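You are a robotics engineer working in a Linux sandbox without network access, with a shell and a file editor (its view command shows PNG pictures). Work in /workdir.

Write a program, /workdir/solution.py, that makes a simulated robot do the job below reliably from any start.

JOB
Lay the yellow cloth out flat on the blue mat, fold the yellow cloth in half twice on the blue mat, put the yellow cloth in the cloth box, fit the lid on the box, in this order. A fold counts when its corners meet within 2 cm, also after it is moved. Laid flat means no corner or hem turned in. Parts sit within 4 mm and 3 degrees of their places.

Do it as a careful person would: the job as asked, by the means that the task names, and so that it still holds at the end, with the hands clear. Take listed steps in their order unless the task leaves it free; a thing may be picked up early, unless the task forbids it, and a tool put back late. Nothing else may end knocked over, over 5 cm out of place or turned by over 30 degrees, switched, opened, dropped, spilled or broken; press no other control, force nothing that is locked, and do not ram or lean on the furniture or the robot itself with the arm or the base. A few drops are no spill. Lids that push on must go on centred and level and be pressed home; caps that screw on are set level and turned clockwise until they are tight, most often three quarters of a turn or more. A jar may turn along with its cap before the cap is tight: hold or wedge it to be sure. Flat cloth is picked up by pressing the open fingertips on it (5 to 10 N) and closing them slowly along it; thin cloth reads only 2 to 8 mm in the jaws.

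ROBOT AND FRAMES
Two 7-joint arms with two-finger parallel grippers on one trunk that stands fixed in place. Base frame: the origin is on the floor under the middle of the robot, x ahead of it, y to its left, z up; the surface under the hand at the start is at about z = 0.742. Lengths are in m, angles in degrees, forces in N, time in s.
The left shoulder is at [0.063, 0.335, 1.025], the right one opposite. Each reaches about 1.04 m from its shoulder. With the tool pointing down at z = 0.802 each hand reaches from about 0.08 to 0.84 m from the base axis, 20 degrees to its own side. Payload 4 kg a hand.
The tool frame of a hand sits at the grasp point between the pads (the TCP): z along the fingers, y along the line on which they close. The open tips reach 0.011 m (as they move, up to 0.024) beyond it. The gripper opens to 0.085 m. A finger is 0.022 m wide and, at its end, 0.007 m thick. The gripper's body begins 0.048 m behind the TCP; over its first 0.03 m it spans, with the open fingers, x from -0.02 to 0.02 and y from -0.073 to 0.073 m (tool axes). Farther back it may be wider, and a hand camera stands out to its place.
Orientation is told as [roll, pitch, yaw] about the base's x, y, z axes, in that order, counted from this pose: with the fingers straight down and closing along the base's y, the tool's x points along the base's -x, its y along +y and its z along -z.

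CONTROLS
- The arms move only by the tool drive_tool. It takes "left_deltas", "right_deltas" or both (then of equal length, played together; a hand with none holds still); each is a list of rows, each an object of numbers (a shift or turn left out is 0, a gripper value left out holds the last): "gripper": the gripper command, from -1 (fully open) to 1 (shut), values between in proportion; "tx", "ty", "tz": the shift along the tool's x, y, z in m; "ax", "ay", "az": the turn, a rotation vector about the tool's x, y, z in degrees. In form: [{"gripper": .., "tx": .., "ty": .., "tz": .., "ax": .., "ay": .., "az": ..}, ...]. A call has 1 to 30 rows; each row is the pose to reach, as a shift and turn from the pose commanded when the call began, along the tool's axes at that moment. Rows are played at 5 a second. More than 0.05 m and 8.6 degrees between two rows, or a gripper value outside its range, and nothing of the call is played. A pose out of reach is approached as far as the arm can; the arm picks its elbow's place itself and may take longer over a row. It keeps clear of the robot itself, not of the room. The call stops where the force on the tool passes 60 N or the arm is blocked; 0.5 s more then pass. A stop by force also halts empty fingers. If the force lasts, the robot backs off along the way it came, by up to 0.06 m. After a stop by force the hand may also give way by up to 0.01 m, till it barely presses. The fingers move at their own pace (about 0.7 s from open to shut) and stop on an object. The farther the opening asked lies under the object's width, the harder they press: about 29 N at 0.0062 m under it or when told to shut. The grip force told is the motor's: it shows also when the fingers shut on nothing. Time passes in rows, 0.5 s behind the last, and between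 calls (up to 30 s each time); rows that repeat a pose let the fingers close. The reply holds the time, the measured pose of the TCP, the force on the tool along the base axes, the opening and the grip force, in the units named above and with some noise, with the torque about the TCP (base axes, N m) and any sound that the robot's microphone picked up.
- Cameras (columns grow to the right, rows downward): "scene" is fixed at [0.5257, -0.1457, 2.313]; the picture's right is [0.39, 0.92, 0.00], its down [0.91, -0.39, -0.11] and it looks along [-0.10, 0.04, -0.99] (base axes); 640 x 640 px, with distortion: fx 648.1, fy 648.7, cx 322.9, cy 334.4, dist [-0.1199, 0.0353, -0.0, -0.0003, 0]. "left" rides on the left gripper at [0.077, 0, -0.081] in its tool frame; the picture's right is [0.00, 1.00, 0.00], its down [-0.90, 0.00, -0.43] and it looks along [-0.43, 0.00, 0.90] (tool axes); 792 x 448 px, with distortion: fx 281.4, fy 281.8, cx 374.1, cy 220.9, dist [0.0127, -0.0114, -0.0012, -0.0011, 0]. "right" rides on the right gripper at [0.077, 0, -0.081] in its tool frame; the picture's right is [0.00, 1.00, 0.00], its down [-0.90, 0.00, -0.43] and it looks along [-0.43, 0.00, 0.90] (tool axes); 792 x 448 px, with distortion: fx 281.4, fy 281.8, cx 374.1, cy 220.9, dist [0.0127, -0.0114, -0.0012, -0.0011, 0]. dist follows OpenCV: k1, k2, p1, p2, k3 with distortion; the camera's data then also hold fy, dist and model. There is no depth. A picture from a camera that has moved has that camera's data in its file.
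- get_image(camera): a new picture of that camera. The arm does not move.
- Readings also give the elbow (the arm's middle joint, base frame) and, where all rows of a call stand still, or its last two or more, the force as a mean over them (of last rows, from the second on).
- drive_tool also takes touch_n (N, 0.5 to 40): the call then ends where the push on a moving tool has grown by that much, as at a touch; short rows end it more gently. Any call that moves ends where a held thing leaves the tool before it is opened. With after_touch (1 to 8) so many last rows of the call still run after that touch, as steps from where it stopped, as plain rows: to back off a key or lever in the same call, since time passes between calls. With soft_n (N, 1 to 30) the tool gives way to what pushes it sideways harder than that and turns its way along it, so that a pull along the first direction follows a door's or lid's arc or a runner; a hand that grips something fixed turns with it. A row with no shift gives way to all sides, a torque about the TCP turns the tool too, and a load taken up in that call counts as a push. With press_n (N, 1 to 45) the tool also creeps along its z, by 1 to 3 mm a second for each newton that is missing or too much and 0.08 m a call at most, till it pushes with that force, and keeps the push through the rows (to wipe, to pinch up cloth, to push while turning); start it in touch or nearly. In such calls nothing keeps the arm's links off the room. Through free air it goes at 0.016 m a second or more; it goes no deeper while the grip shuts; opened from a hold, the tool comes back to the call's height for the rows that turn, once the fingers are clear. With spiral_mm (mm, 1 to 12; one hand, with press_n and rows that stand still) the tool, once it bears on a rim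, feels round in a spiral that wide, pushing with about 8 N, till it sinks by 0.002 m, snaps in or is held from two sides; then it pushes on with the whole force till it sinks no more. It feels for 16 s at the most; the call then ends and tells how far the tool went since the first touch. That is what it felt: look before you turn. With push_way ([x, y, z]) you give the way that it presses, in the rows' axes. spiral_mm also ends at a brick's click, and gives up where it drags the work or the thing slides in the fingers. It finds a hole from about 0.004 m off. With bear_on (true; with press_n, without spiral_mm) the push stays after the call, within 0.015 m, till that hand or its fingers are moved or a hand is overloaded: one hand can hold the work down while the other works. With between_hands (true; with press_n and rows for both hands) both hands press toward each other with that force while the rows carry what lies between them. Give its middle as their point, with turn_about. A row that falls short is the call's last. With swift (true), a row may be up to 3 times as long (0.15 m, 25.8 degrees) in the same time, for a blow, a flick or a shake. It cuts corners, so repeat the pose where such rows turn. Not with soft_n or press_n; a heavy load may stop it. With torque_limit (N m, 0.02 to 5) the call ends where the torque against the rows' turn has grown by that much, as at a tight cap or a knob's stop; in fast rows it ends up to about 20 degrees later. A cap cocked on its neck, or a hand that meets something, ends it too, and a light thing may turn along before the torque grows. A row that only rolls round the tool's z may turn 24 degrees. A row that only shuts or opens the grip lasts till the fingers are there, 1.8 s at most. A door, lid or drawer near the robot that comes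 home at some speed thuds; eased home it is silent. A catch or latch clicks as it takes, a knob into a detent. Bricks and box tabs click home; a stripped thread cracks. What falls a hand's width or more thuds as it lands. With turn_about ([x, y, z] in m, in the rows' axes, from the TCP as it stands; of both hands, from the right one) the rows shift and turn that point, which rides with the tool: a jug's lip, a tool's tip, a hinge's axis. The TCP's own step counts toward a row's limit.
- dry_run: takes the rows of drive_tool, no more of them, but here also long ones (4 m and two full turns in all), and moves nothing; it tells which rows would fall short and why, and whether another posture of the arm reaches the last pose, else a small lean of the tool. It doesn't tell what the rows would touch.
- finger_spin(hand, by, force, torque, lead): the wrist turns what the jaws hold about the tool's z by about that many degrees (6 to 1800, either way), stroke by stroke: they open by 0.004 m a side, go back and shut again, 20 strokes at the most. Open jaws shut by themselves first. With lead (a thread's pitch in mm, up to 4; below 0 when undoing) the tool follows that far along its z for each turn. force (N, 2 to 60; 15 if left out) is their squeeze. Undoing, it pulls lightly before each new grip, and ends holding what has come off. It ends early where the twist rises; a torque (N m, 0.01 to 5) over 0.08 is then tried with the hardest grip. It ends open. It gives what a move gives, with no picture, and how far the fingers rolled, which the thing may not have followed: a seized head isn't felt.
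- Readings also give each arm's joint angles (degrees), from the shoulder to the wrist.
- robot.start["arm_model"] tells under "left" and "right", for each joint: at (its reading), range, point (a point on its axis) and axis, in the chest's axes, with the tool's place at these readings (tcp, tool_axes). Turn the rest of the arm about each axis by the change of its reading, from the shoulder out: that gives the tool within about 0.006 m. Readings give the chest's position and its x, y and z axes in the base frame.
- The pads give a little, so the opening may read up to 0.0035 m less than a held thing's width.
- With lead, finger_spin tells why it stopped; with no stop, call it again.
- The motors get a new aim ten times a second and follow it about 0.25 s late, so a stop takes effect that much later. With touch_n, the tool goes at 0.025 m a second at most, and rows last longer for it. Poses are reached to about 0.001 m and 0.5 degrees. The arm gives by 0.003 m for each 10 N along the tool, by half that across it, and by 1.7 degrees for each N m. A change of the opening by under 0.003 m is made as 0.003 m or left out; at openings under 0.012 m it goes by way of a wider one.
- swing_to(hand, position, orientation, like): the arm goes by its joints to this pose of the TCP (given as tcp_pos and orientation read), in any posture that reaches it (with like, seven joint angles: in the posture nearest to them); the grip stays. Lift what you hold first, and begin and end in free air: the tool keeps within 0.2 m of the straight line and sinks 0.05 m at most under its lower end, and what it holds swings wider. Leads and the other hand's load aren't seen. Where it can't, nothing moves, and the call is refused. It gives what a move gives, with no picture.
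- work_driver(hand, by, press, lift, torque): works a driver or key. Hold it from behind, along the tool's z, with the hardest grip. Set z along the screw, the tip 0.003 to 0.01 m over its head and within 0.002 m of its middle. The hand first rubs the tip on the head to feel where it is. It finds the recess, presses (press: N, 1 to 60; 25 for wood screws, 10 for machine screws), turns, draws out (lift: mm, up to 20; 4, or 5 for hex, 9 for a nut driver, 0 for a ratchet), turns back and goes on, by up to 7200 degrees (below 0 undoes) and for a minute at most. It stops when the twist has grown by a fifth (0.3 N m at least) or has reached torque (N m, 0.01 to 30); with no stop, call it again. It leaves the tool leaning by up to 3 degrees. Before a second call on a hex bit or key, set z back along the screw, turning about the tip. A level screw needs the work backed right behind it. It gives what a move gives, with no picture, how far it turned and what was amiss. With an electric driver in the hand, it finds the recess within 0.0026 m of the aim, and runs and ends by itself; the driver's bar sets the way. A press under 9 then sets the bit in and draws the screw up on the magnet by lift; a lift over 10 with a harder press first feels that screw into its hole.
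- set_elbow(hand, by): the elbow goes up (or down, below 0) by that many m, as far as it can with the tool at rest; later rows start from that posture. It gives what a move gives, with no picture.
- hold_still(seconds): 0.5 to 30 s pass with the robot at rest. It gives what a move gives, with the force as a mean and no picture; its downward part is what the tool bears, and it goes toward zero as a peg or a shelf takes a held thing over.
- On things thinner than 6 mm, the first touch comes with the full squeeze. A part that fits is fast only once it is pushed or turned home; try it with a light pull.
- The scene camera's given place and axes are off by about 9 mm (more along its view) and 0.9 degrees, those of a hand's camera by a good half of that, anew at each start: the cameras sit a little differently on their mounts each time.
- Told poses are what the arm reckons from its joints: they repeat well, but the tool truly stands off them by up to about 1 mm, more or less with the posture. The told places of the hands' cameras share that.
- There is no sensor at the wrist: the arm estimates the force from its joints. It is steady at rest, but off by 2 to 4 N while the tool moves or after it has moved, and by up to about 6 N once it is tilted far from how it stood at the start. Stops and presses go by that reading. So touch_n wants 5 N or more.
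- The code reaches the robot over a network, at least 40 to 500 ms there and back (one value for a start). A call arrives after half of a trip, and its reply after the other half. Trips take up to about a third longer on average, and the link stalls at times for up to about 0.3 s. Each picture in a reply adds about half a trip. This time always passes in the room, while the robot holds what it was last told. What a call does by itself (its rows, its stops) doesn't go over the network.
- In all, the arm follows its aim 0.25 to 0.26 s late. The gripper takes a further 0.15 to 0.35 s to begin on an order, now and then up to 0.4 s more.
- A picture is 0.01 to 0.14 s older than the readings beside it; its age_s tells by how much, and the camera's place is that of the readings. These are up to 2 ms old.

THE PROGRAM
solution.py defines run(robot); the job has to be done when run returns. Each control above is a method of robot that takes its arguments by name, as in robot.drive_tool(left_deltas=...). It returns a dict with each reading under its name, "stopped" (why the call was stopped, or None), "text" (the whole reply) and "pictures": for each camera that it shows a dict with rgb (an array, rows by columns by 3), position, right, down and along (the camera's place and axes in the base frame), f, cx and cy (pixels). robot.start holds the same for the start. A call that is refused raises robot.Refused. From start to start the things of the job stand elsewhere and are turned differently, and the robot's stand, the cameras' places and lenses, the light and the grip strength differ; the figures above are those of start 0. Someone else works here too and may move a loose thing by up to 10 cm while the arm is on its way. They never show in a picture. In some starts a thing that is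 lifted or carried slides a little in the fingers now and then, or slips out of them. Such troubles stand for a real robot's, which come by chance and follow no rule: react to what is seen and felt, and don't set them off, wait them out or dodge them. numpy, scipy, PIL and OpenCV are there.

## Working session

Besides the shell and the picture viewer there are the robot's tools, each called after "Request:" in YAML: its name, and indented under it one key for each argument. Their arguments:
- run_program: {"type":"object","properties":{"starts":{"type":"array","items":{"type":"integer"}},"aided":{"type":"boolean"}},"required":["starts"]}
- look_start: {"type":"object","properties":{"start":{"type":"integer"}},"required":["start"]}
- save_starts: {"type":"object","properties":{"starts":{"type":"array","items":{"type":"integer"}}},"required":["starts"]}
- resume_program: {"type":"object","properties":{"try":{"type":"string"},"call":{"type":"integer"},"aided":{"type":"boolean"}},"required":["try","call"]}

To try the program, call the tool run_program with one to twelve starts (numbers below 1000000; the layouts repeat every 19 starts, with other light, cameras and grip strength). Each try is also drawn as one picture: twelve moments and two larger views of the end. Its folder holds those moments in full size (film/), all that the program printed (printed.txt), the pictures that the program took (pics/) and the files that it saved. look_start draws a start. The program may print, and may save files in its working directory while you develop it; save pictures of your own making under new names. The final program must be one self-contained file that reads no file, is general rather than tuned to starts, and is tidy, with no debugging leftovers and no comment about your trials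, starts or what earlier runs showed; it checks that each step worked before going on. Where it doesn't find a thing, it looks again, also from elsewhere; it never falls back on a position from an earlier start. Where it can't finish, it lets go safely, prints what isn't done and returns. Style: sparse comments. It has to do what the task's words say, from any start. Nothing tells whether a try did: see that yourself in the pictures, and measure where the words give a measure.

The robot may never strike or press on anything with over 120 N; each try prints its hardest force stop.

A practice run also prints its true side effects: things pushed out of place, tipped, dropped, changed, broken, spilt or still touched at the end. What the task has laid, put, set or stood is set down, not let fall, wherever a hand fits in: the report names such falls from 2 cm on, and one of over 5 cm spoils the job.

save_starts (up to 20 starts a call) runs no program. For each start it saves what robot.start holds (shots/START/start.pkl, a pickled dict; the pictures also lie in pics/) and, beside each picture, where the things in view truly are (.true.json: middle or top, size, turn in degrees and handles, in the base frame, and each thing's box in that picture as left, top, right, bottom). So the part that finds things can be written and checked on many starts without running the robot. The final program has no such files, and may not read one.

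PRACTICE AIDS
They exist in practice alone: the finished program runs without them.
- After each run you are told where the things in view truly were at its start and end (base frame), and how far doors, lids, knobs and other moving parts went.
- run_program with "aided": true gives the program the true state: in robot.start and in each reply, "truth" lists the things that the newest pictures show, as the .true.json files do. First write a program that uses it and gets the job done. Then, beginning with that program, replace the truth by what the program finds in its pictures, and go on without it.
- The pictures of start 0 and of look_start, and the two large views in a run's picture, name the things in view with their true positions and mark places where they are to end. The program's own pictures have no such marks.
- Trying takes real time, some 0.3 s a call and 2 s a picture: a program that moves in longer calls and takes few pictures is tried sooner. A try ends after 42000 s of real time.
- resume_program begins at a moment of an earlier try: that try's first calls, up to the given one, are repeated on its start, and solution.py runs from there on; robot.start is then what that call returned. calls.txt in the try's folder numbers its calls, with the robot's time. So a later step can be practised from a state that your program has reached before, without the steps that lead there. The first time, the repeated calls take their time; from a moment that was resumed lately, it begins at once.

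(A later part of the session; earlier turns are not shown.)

```bash
cd /workdir && wc -l src/*.py && cat src/a_base.py src/b_shape.py
```

```text
  521 src/a_base.py
   90 src/b_shape.py
  109 src/c_job.py
  180 src/d_cloth.py
   88 src/dbg.py
  168 src/e_spread.py
  133 src/f_fold.py
  153 src/g_lid.py
   49 src/z_run.py
 1491 total
"""Lay the cloth flat, fold it twice, put it in its box and fit the lid.

Places are in the mat's frame: origin at its middle, x away from the robot, y to the left,
z the height over the mat. A hand's place is that of its closed fingertips.
"""
import re
from collections import namedtuple
from contextlib import suppress
from itertools import permutations, product

import cv2
import numpy as np
from scipy.optimize import least_squares
from scipy.spatial.transform import Rotation

HANDS = ("left", "right")
SIDE = {"left": 1, "right": -1}
OTHER = {"left": "right", "right": "left"}

TABLE_Z = 0.742
MAT = (0.487, 1.02)
TABLE_EDGE = -MAT[0] / 2
CLOTH = 0.355
BOX, BOX_HEIGHT = 0.25, 0.045
LID, LID_HEIGHT, LID_PLUG = 0.254, 0.010, 0.006
SIGN_X, SIGN_TOP = 0.195, 0.38

TIP = 0.025
WRIST = 0.335
UPPER_ARM, FOREARM = 0.421, 0.314
OPEN = 0.085
DOWN = np.diag([-1.0, 1.0, -1.0])


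class Trouble(Exception):
    """A step did not work; it may be tried again."""


class Slipped(Trouble):
    """Something has left the fingers."""


def heading(degrees):
    return np.array([np.cos(np.radians(degrees)), np.sin(np.radians(degrees))])


def bearing(v):
    return np.degrees(np.arctan2(v[1], v[0]))


def norm(v):
    return np.linalg.norm(v, axis=-1)


def unit(v):
    return v / np.maximum(norm(v), 1e-9)[..., None]


def across(v):
    return np.stack([-v[..., 1], v[..., 0]], -1)


def wrap(angle, period):
    return (angle + period / 2) % period - period / 2


def turn_z(degrees):
    return Rotation.from_euler("z", degrees, degrees=True).as_matrix()


def at_height(xy, z):
    xy = np.asarray(xy, float)
    return np.concatenate([xy, np.broadcast_to(np.asarray(z, float)[..., None], xy.shape[:-1] + (1,))], -1)


class Frame:
    """The mat's frame within the base frame; it lies far ahead until the mat is found."""

    def __init__(self):
        self.origin, self.axes = np.array([1.0, 0.0, TABLE_Z]), np.eye(3)

    def shift(self, centre, yaw):
        self.origin, self.axes = self.to_base(at_height(centre, 0)), self.axes @ turn_z(yaw)

    def to_base(self, points):
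        return self.origin + np.asarray(points) @ self.axes.T

    def from_base(self, points):
        return (np.asarray(points) - self.origin) @ self.axes


# ---------------------------------------------------------------- moving

def spot(xy=None, z=None, yaw=None, grip=None, tilt=None):
    """A waypoint; what is left out stays. tilt: degrees that the wrist leans toward x and y."""
    nan = np.nan
    return np.array([*((nan, nan) if xy is None else xy[:2]), nan if z is None else z, nan if yaw is None else yaw,
                     *((nan, nan) if tilt is None else tilt), nan if grip is None else grip], float)


def finger_shortfall(width):
    """How much less far the tips reach at this opening than when shut."""
    return np.interp(width, [0, 0.02, 0.03, 0.04, 0.06, OPEN], [0, 0.0002, 0.0007, 0.0016, 0.005, 0.013])


class Arms:
    def __init__(self, robot, frame):
        self.robot, self.frame, self.reply = robot, frame, robot.start
        chest = np.array(robot.start["chest position"])
        self.shoulder = {h: chest + robot.start["arm_model"][h]["point"][1] for h in HANDS}
        self.aim, self.at = {}, {}
        self.adopt()

    def measured(self, hand):
        turn = Rotation.from_euler("xyz", self.reply[hand + "_orientation"], degrees=True).as_matrix()
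        return np.array(self.reply[hand + "_tcp_pos"], float), turn @ DOWN

    def tip(self, hand):
        position, axes = self.measured(hand)
        return self.frame.from_base(position + TIP * axes[:, 2])

    def width(self, hand):
        return self.reply[hand + "_grip_width"]

    def squeeze(self, hand):
        return self.reply[hand + "_grasp_force"]

    def force(self, hand):
        return np.array(self.reply[hand + "_force"]) @ self.frame.axes

    def adopt(self, hands=HANDS):
        """Take the measured poses as the commanded ones."""
        for h in hands:
            self.aim[h] = self.measured(h)
            turn = self.frame.axes.T @ self.aim[h][1] @ DOWN
            lean = np.degrees(np.arccos(np.clip(turn[2, 2], -1, 1))) * unit(turn[:2, 2])
            yaw = bearing((self.leaning(lean).T @ turn)[:, 0])
            near, grip = (self.at[h][3], self.at[h][6]) if h in self.at else (0.0, self.width(h))
            self.at[h] = spot(self.tip(h), self.tip(h)[2], near + wrap(yaw - near, 360), grip, lean)

    @staticmethod
    def leaning(tilt):
        return Rotation.from_rotvec([-tilt[1], tilt[0], 0], degrees=True).as_matrix()

    def reaches(self, hand, tip, axes):
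        """Whether the arm takes this pose, clear of the sign behind the mat."""
        foot, up = self.frame.from_base(tip), -axes[:, 2] @ self.frame.axes
        if foot[2] < SIGN_TOP and foot[0] + up[0] * max(0.08, 0.3 - foot[2]) > SIGN_X - 0.063:
            return False
        arm = tip - WRIST * axes[:, 2] - self.shoulder[hand]
        length = norm(arm)
        if length > 0.72:
            return False
        at_wrist = np.arccos(np.clip((length ** 2 + FOREARM ** 2 - UPPER_ARM ** 2) / (2 * length * FOREARM), -1, 1))
        return np.degrees(np.arccos(arm @ axes[:, 2] / length) - at_wrist) < 102

    def has_room(self, hand, tip, axes):
        """Whether the wrist is far enough from the shoulder for the elbow."""
        arm = tip - WRIST * axes[:, 2] - self.shoulder[hand]
        return norm(arm) > 0.265 and norm(arm - [0, 0, UPPER_ARM]) > 0.36

    def takes(self, hand, xy, yaw, tilt):
        """Whether the hand can stand on the mat like this."""
        pose = self.frame.to_base(at_height(xy, 0.01)), self.frame.axes @ self.leaning(tilt) @ turn_z(yaw) @ DOWN
        return self.reaches(hand, *pose) and self.has_room(hand, *pose)

    def solve(self, hand, s):
        """The TCP's pose for a waypoint, with as much more lean as the arm needs."""
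        tip = self.frame.to_base(s[:3])

        def axes(lean):
            return self.frame.axes @ self.leaning(s[4:6] + lean) @ turn_z(s[3]) @ DOWN

        if self.has_room(hand, tip, axes(0)):
            fits, way = self.reaches, unit(self.frame.from_base(self.shoulder[hand])[:2] - s[:2])
        else:
            fits, way = self.has_room, heading(0)
        low, high = 0.0, 0.0 if fits(hand, tip, axes(0)) else 70.0
        while high - low > 0.1:
            middle = (low + high) / 2
            low, high = (low, middle) if fits(hand, tip, axes(middle * way)) else (middle, high)
        return tip - TIP * axes(high * way)[:, 2], axes(high * way)

    def level_tilt(self, hand, xy, yaw, most=16):
        """The least lean that reaches xy and keeps both fingertips on the mat, or None."""
        tilts = (lean * heading(yaw) for lean in sorted(range(-most, most + 1, 2), key=abs))
        return next((tilt for tilt in tilts if self.takes(hand, xy, yaw, 0.95 * tilt)), None)

    def clearance(self, spots):
        """Roughly, the room left between the two hands and forearms."""
        hands, wrists, forearms = [], [], []
        for h in HANDS:
            position, axes = self.solve(h, spots[h])
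            hands.append(position + np.linspace([-0.02, 0, -0.08], [0.06, 0, -0.08], 4) @ axes.T)
            wrists.append(position[None] - (WRIST - TIP) * axes[:, 2])
            forearms.append(np.linspace(wrists[-1][0], self.shoulder[h], 30)[:18])
        return min(norm(a[:, None, :2] - b[:, :2]).min() for a, b in (hands, (wrists[0], forearms[1]), (wrists[1], forearms[0]))) - 0.095

    def move(self, paths, step=0.045, **options):
        """Lead hands through their waypoints together. Returns whether a touch ended the move."""
        paths = {h: [p] if isinstance(p, np.ndarray) else list(p) for h, p in paths.items()}
        track = {h: [self.at[h]] for h in paths}
        for k in range(max(len(p) for p in paths.values())):
            ends = {h: p[min(k, len(p) - 1)] for h, p in paths.items()}
            ends = {h: np.where(np.isnan(e), track[h][-1], e) for h, e in ends.items()}
            count = max(self.row_count(h, track[h][-1], ends[h], step) for h in paths)
            for h in paths:
                track[h] += list(np.linspace(track[h][-1], ends[h], count + 1)[1:])
        total = len(next(iter(track.values())))
        for first in range(1, total, 30):
            stopped = self.play({h: t[first:first + 30] for h, t in track.items()}, options)
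            if stopped and "touch_n" in options and "as was asked" in stopped:
                return True
            if stopped and "left the tool" in stopped and any(h + " hand" in stopped and self.at[h][6] > 0.04 for h in paths):
                return self.move({h: t[first + int(re.search(r"row (\d+)", stopped)[1]) - 1:] for h, t in track.items()}, step, **options)
            if stopped:
                raise (Slipped if "left the tool" in stopped else Trouble)(stopped)
        return False

    def row_count(self, hand, a, b, step):
        count = max(1, int(np.ceil(max(norm(b[:3] - a[:3]) / step, norm(b[3:6] - a[3:6]) / 7.5) - 1e-6)))
        while count < 200:
            poses = [self.solve(hand, s) for s in np.linspace(a, b, count + 1)]
            if all(norm(q[0] - p[0]) < 0.047 and np.trace(p[1].T @ q[1]) > 1 + 2 * np.cos(np.radians(7.8))
                   for p, q in zip(poses, poses[1:])):
                break
            count += 1 + count // 8
        return count

    @staticmethod
    def next_pose(last, wanted):
        """The wanted pose, turned no farther from the last than a row allows."""
        turn = Rotation.from_matrix(last[1].T @ wanted[1]).as_rotvec(degrees=True)
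        axes = last[1] @ Rotation.from_rotvec(unit(turn) * min(norm(turn), 8.3), degrees=True).as_matrix()
        return wanted[0] + TIP * (wanted[1] - axes)[:, 2], axes

    def play(self, track, options):
        """Drive the rows of one call. Returns why it stopped, or None."""
        rows, ends = {}, {}
        for h, spots in track.items():
            position, axes = self.aim[h]
            rows[h + "_deltas"] = []
            ends[h] = self.aim[h]
            for s in spots:
                ends[h] = self.next_pose(ends[h], self.solve(h, s))
                delta = [*(axes.T @ (ends[h][0] - position)),
                         *Rotation.from_matrix(axes.T @ ends[h][1]).as_rotvec(degrees=True),
                         np.clip(1 - 2 * s[6] / OPEN, -1, 1)]
                rows[h + "_deltas"].append(dict(zip(("tx", "ty", "tz", "ax", "ay", "az", "gripper"), map(float, delta))))
        try:
            self.reply = self.robot.drive_tool(**rows, **options)
        except self.robot.Refused as refusal:
            return str(refusal)
        stopped = self.reply["stopped"]
        for h, spots in track.items():
            self.aim[h], self.at[h] = ends[h], spots[-1].copy()
        dbg_move(self, track, options)  #DBG
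        short = [h for h in track if norm(self.measured(h)[0] - ends[h][0]) > 0.015]
        if stopped or short:
            self.adopt(track)
            return stopped or f"the {short[0]} hand fell short"
        for h in track:
            if self.at[h][2] > 0.04 and norm(self.force(h)) < 5 and norm(self.measured(h)[0] - ends[h][0]) > 0.0015:
                self.aim[h] = (self.measured(h)[0], ends[h][1])
        return None

    def wait(self, seconds):
        self.reply = self.robot.hold_still(seconds=seconds)

    def feel_round(self, hand):
        """Press lightly and feel in a spiral for the place where the held thing sinks in."""
        self.reply = self.robot.drive_tool(**{hand + "_deltas": [{"tz": 0.0}] * 3}, press_n=9, spiral_mm=5)
        self.adopt([hand])
        dbg("spiral", self.reply["text"][:300])  #DBG

    def swing_home(self, hand):
        """Bring the arm into a posture with its elbow out and room to turn the wrist."""
        side = SIDE[hand]
        position = self.shoulder[hand] + [0.32, -0.02 * side, 0.04]
        self.reply = self.robot.swing_to(hand=hand, position=[float(v) for v in position],
                                         orientation=[0, 0, 30 * side], like=[-38, 14, -50, 98, 11, 73, 130])
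        self.at[hand][3] = 30 * side
        self.adopt([hand])

    def awkward(self, hand):
        _, lift, twist, *_ = self.reply[hand + "_joint angles"]
        return lift < 5 or not -85 < twist < -20


# ---------------------------------------------------------------- seeing

def yellowness(rgb):
    return (np.minimum(rgb[..., 0], rgb[..., 1]) - rgb[..., 2]) / (rgb.sum(-1) + 45)


def blueness(rgb):
    return np.minimum(rgb[..., 2] - rgb[..., 0], 2.5 * (rgb[..., 2] - rgb[..., 1])) / (rgb.sum(-1) + 45)


def greenness(rgb):
    return (rgb[..., 1] - np.maximum(rgb[..., 0], rgb[..., 2])) / (rgb.sum(-1) + 45)


def paleness(rgb):
    return rgb.min(-1) / (rgb.max(-1) + 40)


class View:
    """A picture with its camera. mount: the camera's error (shift, turn), in its own axes."""

    def __init__(self, picture, frame, mount, hand=None):
        self.rgb = np.asarray(picture["rgb"], np.float32)
        self.frame, self.mount, self.hand = frame, mount, hand
        self.told = np.array(picture["position"]), np.array([picture[k] for k in ("right", "down", "along")])
        self.focal = np.array([picture["f"], picture.get("fy", picture["f"])])
        self.centre = np.array([picture["cx"], picture["cy"]])
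        self.dist = np.array(picture.get("dist", np.zeros(5)), float)
        self.clear = np.ones(self.rgb.shape[:2], np.float32)
        if hand:
            self.mask_fingers()

    def mask_fingers(self):
        rgb = cv2.blur(self.rgb, (3, 3))
        dark = (rgb.max(-1) < 125) & (blueness(rgb) < 0.1) & (yellowness(rgb) < 0.12) & (greenness(rgb) < 0.1)
        dark[:int(self.centre[1] + 0.1 * self.focal[1])] = False
        self.clear[cv2.dilate(cv2.morphologyEx(dark.astype(np.uint8), cv2.MORPH_OPEN, np.ones((7, 7))), np.ones((7, 7))) > 0] = 0

    def pose(self):
        position, axes = self.told
        return (self.frame.from_base(position + self.mount[:3] @ axes),
                Rotation.from_rotvec(self.mount[3:]).as_matrix() @ axes @ self.frame.axes)

    def project(self, points):
        position, axes = self.pose()
        c = (np.asarray(points) - position) @ axes.T
        depth = np.maximum(c[..., 2], 1e-3)
        x, y = c[..., 0] / depth, c[..., 1] / depth
        k1, k2, p1, p2, k3 = self.dist
        r2 = x * x + y * y
        gain = 1 + r2 * (k1 + r2 * (k2 + r2 * k3))
        pixels = np.stack([x * gain + 2 * p1 * x * y + p2 * (r2 + 2 * x * x),
                           y * gain + p1 * (r2 + 2 * y * y) + 2 * p2 * x * y], -1) * self.focal + self.centre
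        return np.where((r2 < 2.8)[..., None], pixels, -99.0)

    def sample(self, points):
        """Colours at a 2D array of places, and whether each is in plain sight."""
        pixels = self.project(points).astype(np.float32)
        return (cv2.remap(self.rgb, pixels, None, cv2.INTER_LINEAR, borderMode=cv2.BORDER_REPLICATE),
                cv2.remap(self.clear, pixels, None, cv2.INTER_LINEAR) > 0.99)

    def sight(self, points):
        """Lines of sight to places, in the camera's axes."""
        position, axes = self.pose()
        return (points - position) @ axes.T

    def land(self, sights, z):
        position, axes = self.pose()
        rays = sights @ axes
        return position[:2] + rays[..., :2] * ((z - position[2]) / rays[..., 2])[..., None]


class Grid:
    """Square cells on a level plane; rows run along x, columns along y."""

    def __init__(self, low, high, cell):
        self.low, self.cell = np.array(low, float), cell
        self.xy = np.stack(np.meshgrid(*[np.arange(a, b, cell) for a, b in zip(low, high)], indexing="ij"), -1)

    def place(self, row_column):
        return self.low + np.asarray(row_column) * self.cell

    def share(self, views, test, z=0.0):
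        """For each cell, the share of the views that see it in which it passes the test; NaN if unseen."""
        hits, seen = 0.0, 0.0
        for view in views:
            rgb, clear = view.sample(at_height(self.xy, z))
            hits, seen = hits + (test(rgb) & clear), seen + clear
        return np.where(seen > 0, hits / np.maximum(seen, 1), np.nan)


class Slab:
    """A level rectangle with upright sides from foot to top."""

    def __init__(self, centre, yaw, size, foot, top):
        self.centre, self.yaw, self.size = np.array(centre, float), float(yaw), np.ones(2) * size
        self.foot, self.top = foot, top

    def sides(self):
        for k in range(4):
            yield heading(self.yaw + 90 * k), self.size[k % 2] / 2, self.size[1 - k % 2] / 2

    def corners(self):
        return np.array([self.centre + out * reach + across(out) * half for out, reach, half in self.sides()])

    def distance(self, xy):
        """How far places lie outside the rim; below zero inside."""
        return np.max([(xy - self.centre) @ out - reach for out, reach, _ in self.sides()], 0)


def best_rectangle(grid, share, size, yaws, allowed=True):
    """Centre, yaw and score of the rectangle that best covers the share and ends where it ends."""
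    signed = np.nan_to_num(2 * share - 1).astype(np.float32)
    radius = int((np.hypot(*size) / 2 + 0.04) / grid.cell)
    offsets = np.stack(np.mgrid[-radius:radius + 1, -radius:radius + 1], -1) * grid.cell
    best = (None, 0.0, -1.0)
    for yaw in yaws:
        beyond = np.maximum(abs(offsets @ heading(yaw)) - size[0] / 2, abs(offsets @ heading(yaw + 90)) - size[1] / 2)
        inside, ring = (beyond < 0) & (beyond > -0.03), (beyond > 0) & (beyond < 0.03)
        kernel = (inside / inside.sum() - ring / ring.sum()) / 4 + (beyond < 0) / (beyond < 0).sum() / 2
        score = np.where(allowed, cv2.filter2D(signed, -1, kernel.astype(np.float32), borderType=cv2.BORDER_CONSTANT), -1)
        peak = np.unravel_index(np.argmax(score), score.shape)
        if score[peak] > best[2]:
            best = (grid.place(peak), yaw, float(score[peak]))
    return best


def outline_marks(views, slab, tone, step, span):
    """Where each view shows the slab's outline: (view, side, height, lines of sight)."""
    marks = []
    offsets = np.linspace(-span - 0.004, span + 0.004, int((span + 0.004) / 0.00025) + 1)
    for view in views:
        eye = view.pose()[0]
        for k, (out, reach, half) in enumerate(slab.sides()):
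            z = slab.foot if (eye[:2] - slab.centre) @ out > reach else slab.top
            line = slab.centre + out * reach + np.linspace(0.02 - half, half - 0.02, 24)[:, None] * across(out)
            rgb, clear = view.sample(at_height(line[:, None] + offsets[:, None] * out, z))
            level = tone(rgb)
            drop = level[:, :-16] - level[:, 16:]
            found = []
            for i, j in enumerate(drop.argmax(1)):
                if drop[i, j] > step and clear[i, j:j + 17].all():
                    slope = np.maximum(-np.diff(level[i, j:j + 17]), 0) ** 2
                    found.append(line[i] + out * (slope @ (offsets[j:j + 16] + 0.00025) / slope.sum()))
            if len(found) >= 4:
                marks.append((view, k, z, view.sight(at_height(found, z))))
    return marks


def outline_gaps(marks, slab):
    sides = list(slab.sides())
    return np.concatenate([(view.land(sights, z) - slab.centre) @ sides[k][0] - sides[k][1] for view, k, z, sights in marks])


def fit_slabs(jobs, mounts=()):
    """Fit slabs to their outlines, and with them the given camera mounts.

    jobs: (slab, views, tone, step). Returns for each the share of its marks that lie on the outline."""
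    slabs = [job[0] for job in jobs]
    sizes = [s.size.copy() for s in slabs]
    quality = [0.0] * len(jobs)
    for span in (0.02, 0.008, 0.004):
        marks = [outline_marks(views, slab, tone, step, span) for slab, views, tone, step in jobs]
        if any(len({m[1] for m in found}) < 3 for found in marks):
            return [0.0] * len(jobs)

        def residuals(v):
            priors = []
            for i, slab in enumerate(slabs):
                slab.centre, slab.yaw, slab.size = v[4 * i:4 * i + 2] / 1000, v[4 * i + 2], sizes[i] + v[4 * i + 3] / 1000
                priors.append(v[4 * i + 3])
            for i, mount in enumerate(mounts):
                mount[:] = v[4 * len(slabs) + 6 * i:][:6] / 1000
                priors += list(mount / ([0.005] * 3 + [0.01] * 3))
            return np.concatenate([outline_gaps(m, s) / 0.001 for m, s in zip(marks, slabs)] + [priors])

        start = np.concatenate([[*s.centre * 1000, s.yaw, 0] for s in slabs] + [m * 1000 for m in mounts])
        residuals(least_squares(residuals, start, loss="soft_l1" if span > 0.01 else "cauchy", max_nfev=40).x)
        quality = [float(np.mean(abs(outline_gaps(m, s)) < 0.002)) * min(1.0, sum(len(x[3]) for x in m) / 50)
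                   for m, s in zip(marks, slabs)]
    return quality


def whiteness(rgb):
    return rgb.min(-1) / 255


def is_pale(rgb):
    return paleness(rgb) > 0.55


def is_green(rgb):
    return greenness(rgb) > 0.1


def disc(radius, hole=0):
    """A kernel that averages over a disc or a ring; its radii are in cells."""
    distance = norm(np.stack(np.mgrid[-radius:radius + 1, -radius:radius + 1], -1))
    kernel = np.float32((distance < radius) & (distance >= hole))
    return kernel / kernel.sum()


def locate_mat(views):
    grid = Grid((-1.0, -0.9), (0.15, 0.9), 0.008)
    centre, yaw, score = best_rectangle(grid, grid.share(views, lambda c: blueness(c) > 0.1), MAT, range(-20, 21))
    return Slab(centre, yaw, MAT, 0, 0) if score > 0.1 else None


def locate_lid(views):
    grid = Grid((-0.36, -0.66), (0.36, 0.7), 0.005)
    green = np.nan_to_num(grid.share(views, is_green, 0.025)) > 0.45
    centre, yaw, score = best_rectangle(grid, grid.share(views, is_pale, LID_HEIGHT), (LID, LID), range(-45, 45, 3),
                                        cv2.dilate(green.astype(np.uint8), np.ones((7, 7))) > 0)
    return Slab(centre, yaw, LID, LID_HEIGHT, LID_HEIGHT) if score > 0.5 else None


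def locate_knob(view):
    grid = Grid((-0.3, -0.56), (0.2, 0.56), 0.003)
    green, pale = (np.nan_to_num(grid.share([view], test, 0.03)).astype(np.float32) for test in (is_green, is_pale))
    score = cv2.filter2D(green, -1, disc(8)) * (cv2.filter2D(pale, -1, disc(25, 16)) > 0.8)
    return grid.place(np.unravel_index(np.argmax(score), score.shape)) if score.max() > 0.25 else None


def locate_box(views, lid):
    grid = Grid((-0.36, -0.66), (0.36, 0.66), 0.005)
    allowed = (abs(grid.xy[..., 0]) < 0.2) & (abs(grid.xy[..., 1]) < 0.5) & (norm(grid.xy - lid.centre) > 0.18)
    share = grid.share(views, lambda c: is_pale(c) | (yellowness(c) > 0.12), BOX_HEIGHT * 0.7)
    pale = np.nan_to_num(grid.share(views, is_pale, BOX_HEIGHT * 0.7))
    allowed &= cv2.blur(pale, (48, 48)) > 0.3
    centre, yaw, score = best_rectangle(grid, share, (BOX, BOX), range(-45, 45, 3), allowed)
    return Slab(centre, yaw, BOX, 0.002, BOX_HEIGHT) if score > 0.45 else None



def is_yellow(rgb):
    return yellowness(rgb) > 0.08


class Corner:
    """A tip of the outline: its place, the way into the cloth, and how square it is."""

    def __init__(self, xy, inward, score):
        self.xy, self.inward, self.score = xy, inward, score


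class Shape:
    """The cloth's outline on the mat."""

    def __init__(self, views, z=0.002):
        self.views = views
        self.grid = Grid((TABLE_EDGE - 0.004, -0.56), (0.28, 0.52), 0.002)
        share = self.grid.share(views, is_yellow, z)
        mask = cv2.morphologyEx((np.nan_to_num(share) > 0.99).astype(np.uint8), cv2.MORPH_CLOSE, np.ones((3, 3)))
        contours = cv2.findContours(mask, cv2.RETR_EXTERNAL, cv2.CHAIN_APPROX_NONE)[0]
        contour = max(contours, key=cv2.contourArea, default=None)
        if contour is None or cv2.contourArea(contour) * self.grid.cell ** 2 < 0.002:
            raise Trouble("the cloth is not in sight")
        self.mask = cv2.drawContours(np.zeros_like(mask), [contour], 0, 1, -1).astype(np.float32)
        self.outline = self.grid.place(contour[:, 0, ::-1])
        self.cover = self.mask.sum() * self.grid.cell ** 2 / CLOTH ** 2
        self.centre = self.grid.xy[self.mask > 0].mean(0)
        self.loose = np.maximum(self.mask, np.nan_to_num(share, nan=1) > 0).astype(np.float32)

    def sample(self, layer, points):
        cells = ((points - self.grid.low) / self.grid.cell)[..., ::-1].astype(np.float32)
        return cv2.remap(layer, cells.reshape(len(cells), -1, 2), None, cv2.INTER_LINEAR).reshape(cells.shape[:-1])

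    def corners(self, radius=0.06):
        """The tips of the outline, the squarest first."""
        angles = np.arange(0, 360, 4)
        fan = heading(angles).T[:, None] * np.linspace(0.012, radius, 8)[:, None]
        cover, loose = (self.sample(m, self.outline[:, None, None] + fan).mean(-1) for m in (self.mask, self.loose))
        off = abs(wrap(angles[:, None] - angles, 360))
        wedge, flanks = off < 45, (off > 45) & (off < 90)
        score = cover @ (wedge / wedge.sum(0)) - loose @ ((off > 45) / flanks.sum(0))
        best = score.max(1) * (self.outline[:, 0] > TABLE_EDGE + 0.007)
        found = []
        for i in np.argsort(-best):
            if best[i] > 0.2 and all(norm(self.outline[i] - c.xy) > 0.05 for c in found):
                found.append(Corner(self.outline[i], unit(cover[i] @ heading(angles).T), float(best[i])))
        return found

    def hem_near(self, xy):
        """The point of the outline nearest to xy."""
        point = self.outline[np.argmin(norm(self.outline - xy))]
        around = heading(np.arange(0, 360, 10)).T
        return Corner(point, unit(self.sample(self.mask, point + 0.02 * around[None])[0] @ around), 0.0)

    def square_corner(self, corner):
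        """Where the two hems beside a square corner meet; None if they are not about there."""
        hems = np.array([heading(bearing(corner.inward) + turn) for turn in (-45, 45)])
        xy = corner.xy
        for span in (0.035, 0.012):
            local = (self.outline - xy) @ hems.T
            beside = [local[(abs(local[:, k]) < span) & (abs(local[:, 1 - k] - span - 0.02) < 0.02), k] for k in (0, 1)]
            if min(map(len, beside)) < 8:
                return None
            xy = xy + np.array([np.median(b) - self.grid.cell / 2 for b in beside]) @ hems
        return Corner(xy, corner.inward, corner.score)

    def rectangle(self):
        """The rectangle that the outline follows best, its yaw within 45 degrees of zero."""
        yaw = wrap(cv2.minAreaRect(np.float32(self.outline * 1000))[2], 90)
        axes = np.array([heading(yaw), heading(yaw + 90)])
        low, high = np.percentile(self.outline @ axes.T, [6, 94], axis=0)
        return Slab((low + high) / 2 @ axes, yaw, high - low + self.grid.cell, 0, 0)

    def misfit(self, slab):
        """How far the outline and the rim of the slab are apart at worst."""
        corners = slab.corners()
        gaps = norm(np.linspace(corners, np.roll(corners, 1, 0), 100).reshape(-1, 1, 2) - self.outline)
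        return max(gaps.min(0).max(), gaps.min(1).max())

    def folded(self, times):
        """The rectangle, if the outline is that of the cloth lying flat and folded so many times; else None."""
        slab = self.rectangle()
        off = slab.size - CLOTH / np.array([(1, 1), (2, 1), (2, 2)][times])
        neat = off.min() > -0.01 and off.max() < 0.011 and self.misfit(slab) < (0.018 if times else 0.014)
        return slab if neat and self.cover * 2 ** times > 0.955 and not self.overhangs() else None

    def overhangs(self):
        return self.outline[:, 0].min() < TABLE_EDGE + 0.002
```

```bash
cd /workdir && cat src/c_job.py src/d_cloth.py
```

```text
# ---------------------------------------------------------------- the job

LID_PARK = np.array([-0.08, 0.43])
KNOB_HEIGHT, KNOB_GRIP = 0.038, 0.017
FROM_HEM, PINCH = 0.016, 0.041
FAR_HEM = 0.135
SQUARE = 0.68
STEPS = ("laying the cloth flat", "the first fold", "the second fold", "putting the cloth in the box", "fitting the lid")

# A pinch at a corner. inset: from the corner to the fingers. carry: the yaw at which the cloth leads to the other hand.
Hold = namedtuple("Hold", "yaw tilt inset carry cost")


class Job:
    def __init__(self, robot):
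        self.robot, self.frame = robot, Frame()
        self.arms = Arms(robot, self.frame)
        self.mounts = {camera: np.zeros(6) for camera in ("scene",) + HANDS}
        self.lid = self.box = None
        self.held = {}
        self.done = 0

    def look(self, camera):
        picture = self.robot.get_image(camera=camera)["pictures"][camera]
        return View(picture, self.frame, self.mounts[camera], camera if camera in HANDS else None)

    def bearing_from_shoulder(self, hand, xy):
        return bearing(xy - self.frame.from_base(self.arms.shoulder[hand])[:2])

    def easy_yaw(self, hand, xy, spare=25):
        """A yaw near zero that the wrist takes over xy."""
        side = SIDE[hand]
        return side * max(0.0, side * self.bearing_from_shoulder(hand, xy) + spare)

    def move(self, step=0.045, **paths):
        self.arms.move(paths, step)

    def rise(self, hand, z=0.11):
        return spot(z=max(z, self.arms.at[hand][2]))

    def travel(self, goals, z=0.09):
        """Take hands through free air to new places, one after the other where they would come close."""
        arms = self.arms
        start = {h: np.where(np.arange(7) == 2, max(z, at[2]), at) for h, at in arms.at.items()}
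        end = {h: np.where(np.isnan(goals[h]), start[h], goals[h]) if h in goals else start[h] for h in HANDS}
        plans = [[start, end]] + [[start, {**start, h: end[h]}, end] for h in HANDS]
        plan = max(plans, key=lambda stages: min(0.03, *(arms.clearance({h: a[h] + u * (b[h] - a[h]) for h in HANDS})
                                                         for a, b in zip(stages, stages[1:]) for u in np.linspace(0.1, 0.9, 9))))
        self.move(**{h: [stage[h] for stage in plan] for h in goals})

    def viewpoint(self, hand, xy, z=0.3):
        return spot(xy, z, self.easy_yaw(hand, np.array(xy), 10), OPEN, (0, 0))

    def park(self, hand):
        self.travel({hand: self.viewpoint(hand, (-0.1, 0.43 * SIDE[hand]))})

    # ------------------------------------------------------------ getting ready

    def get_ready(self):
        arms = self.arms
        with suppress(Trouble):
            self.move(**{h: spot(self.frame.from_base(arms.shoulder[h] + [0.32, -0.02 * SIDE[h], 0]), 0.31, grip=OPEN) for h in HANDS})
        for hand in HANDS:
            arms.swing_home(hand)
        views = [self.look(h) for h in HANDS]
        self.find_mat(views)
        self.find_box_and_lid()
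        views += self.calibrate()
        self.refine_mat(views)

    def find_mat(self, views):
        mat = locate_mat(views) or locate_mat(views + [self.look("scene")])
        if mat is None:
            raise Trouble("the mat is not in sight")
        self.frame.shift(mat.centre, mat.yaw)
        self.refine_mat(views)

    def refine_mat(self, views):
        mat = Slab((0, 0), 0, MAT, 0, 0)
        if fit_slabs([(mat, views, blueness, 0.08)])[0] > 0.4:
            self.frame.shift(mat.centre, mat.yaw)
            for slab in filter(None, (self.lid, self.box)):
                slab.centre, slab.yaw = (slab.centre - mat.centre) @ turn_z(mat.yaw)[:2, :2], slab.yaw - mat.yaw
        self.arms.adopt()
        dbg("mat", self.frame.origin, bearing(self.frame.axes[:, 0]), _T.get("blue mat"))  #DBG

    def find_box_and_lid(self):
        self.move(**{h: spot((-0.06, 0.3 * SIDE[h]), 0.33, self.easy_yaw(h, np.array([-0.06, 0.3 * SIDE[h]])), OPEN, (0, 0)) for h in HANDS})
        views = [self.look(h) for h in HANDS]
        self.lid = locate_lid(views)
        self.box = self.lid and locate_box(views, self.lid)
        if not self.box:
            raise Trouble("the box or its lid is not in sight")

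    def calibrate(self):
        """Measure how the hand cameras sit, on the lid and on the box."""
        slabs = {"left": self.lid, "right": self.box}
        views = {h: [] for h in HANDS}
        for turn, z, aside in ((175, 0.27, 0), (100, 0.22, 0), (25, 0.27, 0.1), (25, 0.27, -0.1)):
            self.move(**{h: spot(s.centre + [0, aside], z, self.easy_yaw(h, s.centre, turn)) for h, s in slabs.items()})
            for h in HANDS:
                views[h].append(self.look(h))
        for h, slab in slabs.items():
            quality = fit_slabs([(slab, views[h], whiteness, 0.15)], [self.mounts[h]])
            dbg("calib", h, quality, self.mounts[h], slab.centre, slab.yaw, slab.size)  #DBG
        dbg_truth(self.frame, "box lid"); dbg_truth(self.frame, "cloth box"); dbg_state(self)  #DBG
        return views["left"] + views["right"]

    # ------------------------------------------------------------ handling cloth

    @property
    def middle(self):
        """The y at which the cloth is laid: halfway between box and lid."""
        return (self.box.corners()[:, 1].max() + LID_PARK[1] - LID / 2) / 2

    def survey(self):
        for x, apart in ((-0.09, 0.15), (-0.05, 0.34)):
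            places = {h: self.viewpoint(h, (x, self.middle + apart * SIDE[h]), 0.33) for h in HANDS}
            self.travel(places)
            for hand in filter(self.arms.awkward, HANDS):
                with suppress(self.robot.Refused):
                    dbg("SWING", hand)  #DBG
                    self.arms.swing_home(hand)
                    self.travel({hand: places[hand]})
            with suppress(Trouble):
                shape = Shape([self.look(h) for h in HANDS]); dbg_shape(self, shape, "survey"); return shape  #DBG
                return Shape([self.look(h) for h in HANDS])
        raise Trouble("the cloth is not in sight")

    def survey_with(self, hand):
        views = []
        for y in (0.22, 0.04):
            self.travel({hand: self.viewpoint(hand, (-0.11, self.middle + SIDE[hand] * y), 0.33)})
            views.append(self.look(hand))
        shape = Shape(views[::-1]); dbg_shape(self, shape, "survey1"); return shape  #DBG
        return Shape(views)

    def plan_hold(self, hand, corner, partner=None):
        """The handiest pinch that closes along one of the corner's hems; None if there is none.

        partner: where the other hand holds the cloth."""
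        side, inward = SIDE[hand], bearing(corner.inward)
        toward = self.bearing_from_shoulder(hand, corner.xy + 0.04 * corner.inward)
        swing = wrap(-90 * side - (inward if partner is None else bearing(partner - corner.xy)), 360)
        options = []
        for quarter, skew in product(range(4), range(-40, 41, 10)):
            turn = (side * (inward + 45 + 90 * quarter + skew - toward) + 3) % 360 - 3
            yaw, along = toward + side * turn, 45 if quarter % 2 else -45
            inset = 0.048 * heading(inward + along) + 0.026 * heading(inward - along) if corner.score > 0.6 else 0.03 * corner.inward
            xy = corner.xy + inset
            tilt = self.arms.level_tilt(hand, xy, yaw, 28) if turn < 280 and self.box.distance(xy) > 0.035 else None
            if tilt is None:
                continue
            camera = np.array([[0.1, 0.025, -0.11], [0.1, -0.025, -0.11]]) @ (self.arms.leaning(tilt) @ turn_z(yaw) @ DOWN).T
            carry = side * (yaw + swing) if partner is not None else 50 + wrap(side * (yaw + swing) - 50, 360)
            twist = abs(carry - np.clip(carry, 0, 100))
            if xy[0] + camera[:, 0].max() < SIGN_X and twist < 100:
                cost = 2 * abs(skew) + norm(tilt) + twist + 0.6 * abs(carry - (90 if partner is not None else 45))
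                options.append(Hold(yaw, tilt, inset, side * carry, cost))
        return min(options, key=lambda hold: hold.cost, default=None)

    @staticmethod
    def over(corner, hold, z=0.09, grip=OPEN):
        return spot(corner.xy + hold.inset, z, hold.yaw, grip, hold.tilt)

    def touch(self, hands):
        self.move(0.02, **{h: spot(z=min(0.014, self.arms.at[h][2])) for h in hands})
        for hand in hands:
            if not self.arms.move({hand: spot(z=-0.018)}, 0.004, touch_n=6):
                raise Trouble("the fingers did not meet the mat")

    def slide_fingers(self, widths, press, still=0):
        """Open or shut the fingers slowly while their tips press on the cloth. still: the way to a finger that stays in place."""
        paths = {}
        for h, width in widths.items():
            at = self.arms.at[h]
            first, last = max(at[6], 0.015), max(width, 0.015)
            steps = [0] * int(at[6] == 0) + list(np.linspace(first, last, 1 + round(abs(last - first) / 0.005)))
            paths[h] = [spot(at[:2] + still * (at[6] - w) / 2, grip=w,
                             z=at[2] - press + finger_shortfall(at[6]) - finger_shortfall(w) + 0.0003 * (k % 2))
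                        for k, w in enumerate(steps)] + [spot(grip=width)]
        self.move(**paths)

    def pinch_here(self, hands, press, still=0, thickest=0.006):
        """Press the open fingertips on the cloth, shut them and lift a little. Returns the hands that got nothing."""
        arms = self.arms
        self.touch(hands)
        self.held.update({h: arms.at[h][3] for h in hands})
        with suppress(Slipped):
            self.slide_fingers(dict.fromkeys(hands, 0), press, still)
        lift = [spot(z=0.015, grip=0), spot()]
        paths = {h: lift for h in hands}
        anew = {h: [spot(z=arms.at[h][2] + 0.001), spot(grip=0.014), spot(), spot(grip=0), spot(), *lift] for h in hands}
        for _ in range(3):
            with suppress(Slipped):
                self.move(0.01, **paths)
            dbg("GRIP", _, *[f"{h[0]}:{arms.width(h) * 1000:.1f}/{arms.squeeze(h):.0f}" for h in paths])  #DBG
            paths = {h: anew[h] for h in hands if arms.width(h) > 0.0007 and (arms.squeeze(h) < 8 or arms.width(h) > thickest)}
            if not paths:
                break
        empty = [h for h in hands if arms.width(h) < 0.0007]
        if empty: dbg("MISS", empty)  #DBG
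        for h in empty:
            del self.held[h]
        return empty

    def corner_under(self, hand, corner):
        """The corner as it is seen from close by."""
        near = Shape([self.look(hand)])
        seen = (corner.score > SQUARE and near.square_corner(corner)
                or min(near.corners(0.04) + [near.hem_near(corner.xy)], key=lambda c: norm(c.xy - corner.xy) - 0.02 * (c.score > 0)))
        dbg_map("close", self, near.views, [seen.xy, corner.xy], [near.outline]); dbg("close", hand, corner.xy, seen.xy, round(seen.score, 2))  #DBG
        if norm(seen.xy - corner.xy) > 0.025 or seen.inward @ corner.inward < 0.5:
            raise Trouble("the cloth is no longer where it was seen")
        return Corner(seen.xy, corner.inward, corner.score)

    def pinch(self, corners, holds):
        """Pinch up the top layer at these corners."""
        for attempt in range(3):
            self.travel({h: self.over(c, holds[h]) for h, c in corners.items()})
            corners = {h: self.corner_under(h, c) for h, c in corners.items()}
            self.move(0.03, **{h: self.over(c, holds[h], 0.05, PINCH + 0.004 * attempt) for h, c in corners.items()})
            empty = self.pinch_here(corners, 0.0025 + 0.0007 * attempt)
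            self.held.update({h: holds[h].carry for h in corners if h not in empty})
            if not empty:
                return
            corners = {h: Corner(corners[h].xy, corners[h].inward, 0.5) for h in empty}
        raise Trouble("the cloth could not be pinched")

    def check_holds(self):
        for hand in self.held:
            if self.arms.width(hand) < 0.0004:
                raise Trouble(f"the {hand} hand has lost the cloth")

    def release(self, width, still=0):
        """Set the pinched cloth down and draw the pleat out with the opening fingers."""
        hands = list(self.held)
        self.touch(hands)
        self.slide_fingers(dict.fromkeys(hands, width), 0.0018, still)
        self.held = {}
        self.move(0.02, **{h: spot(z=0.06) for h in hands})

    def unhand(self, hands):
        self.held = {h: yaw for h, yaw in self.held.items() if h not in hands}
        self.move(0.025, **{h: [spot(grip=max(0.055, self.arms.at[h][6])), spot(), self.rise(h, 0.08)] for h in hands})

    def holding(self, hand, x, aside, z, lean=0):
        """A waypoint on the hand's own side at which the held cloth leads toward the other hand."""
        side, xy = SIDE[hand], np.array([x, self.middle + SIDE[hand] * aside])
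        return spot(xy, z, side * np.clip(side * self.held[hand], side * self.easy_yaw(hand, xy, 0), 100), None, (0, side * lean))

    def pair(self, x, z, gap):
        return {h: self.holding(h, x, gap / 2, z, np.clip(300 * (0.27 - gap), 0, 25)) for h in HANDS}

    def move_pair(self, waypoints, step=0.03, **options):
        self.arms.move({h: [w[h] for w in waypoints] for h in HANDS}, step, **options)
        self.check_holds()

    def gap(self):
        return norm(self.arms.tip("left") - self.arms.tip("right"))

    def trail(self, hand):
        """Hang the cloth from one hand and draw it out along the mat."""
        path = ((-0.08, max(0.3, self.arms.at[hand][2])), (-0.19, 0.43), (-0.17, 0.415), (-0.1, 0.37), (0.045, 0.255),
                (0.145, 0.15), (0.2, 0.07), (0.22, 0.025), (0.22, 0.015))
        self.move(0.03, **{hand: [self.rise(hand)] + [self.holding(hand, -0.04, *point) for point in path]})
        self.check_holds()

    def let_go(self):
        """Bring whatever cloth the hands still hold down on the mat, and open them."""
        arms = self.arms
        for most in (2, 1, 1):
            with suppress(Trouble):
                held = [h for h in self.held if 0.0003 < arms.width(h) < 0.02][:most]
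                self.held = {h: self.held[h] for h in held}
                for h in set(HANDS) - set(held):
                    self.open_hand(h, 0.055)
                    self.move(**{h: self.rise(h, 0.07)})
                astray = any(arms.at[h][2] > 0.06 or arms.at[h][0] < TABLE_EDGE + 0.045 for h in held)
                if astray and len(held) == 1:
                    self.park(OTHER[held[0]])
                    self.trail(held[0])
                elif astray:
                    shift = [-0.05, self.middle] - np.mean([arms.at[h][:2] for h in held], 0)
                    self.move(0.025, **{h: [spot(arms.at[h][:2] + shift), spot(z=0.04)] for h in held})
                break
        self.unhand(HANDS)
```

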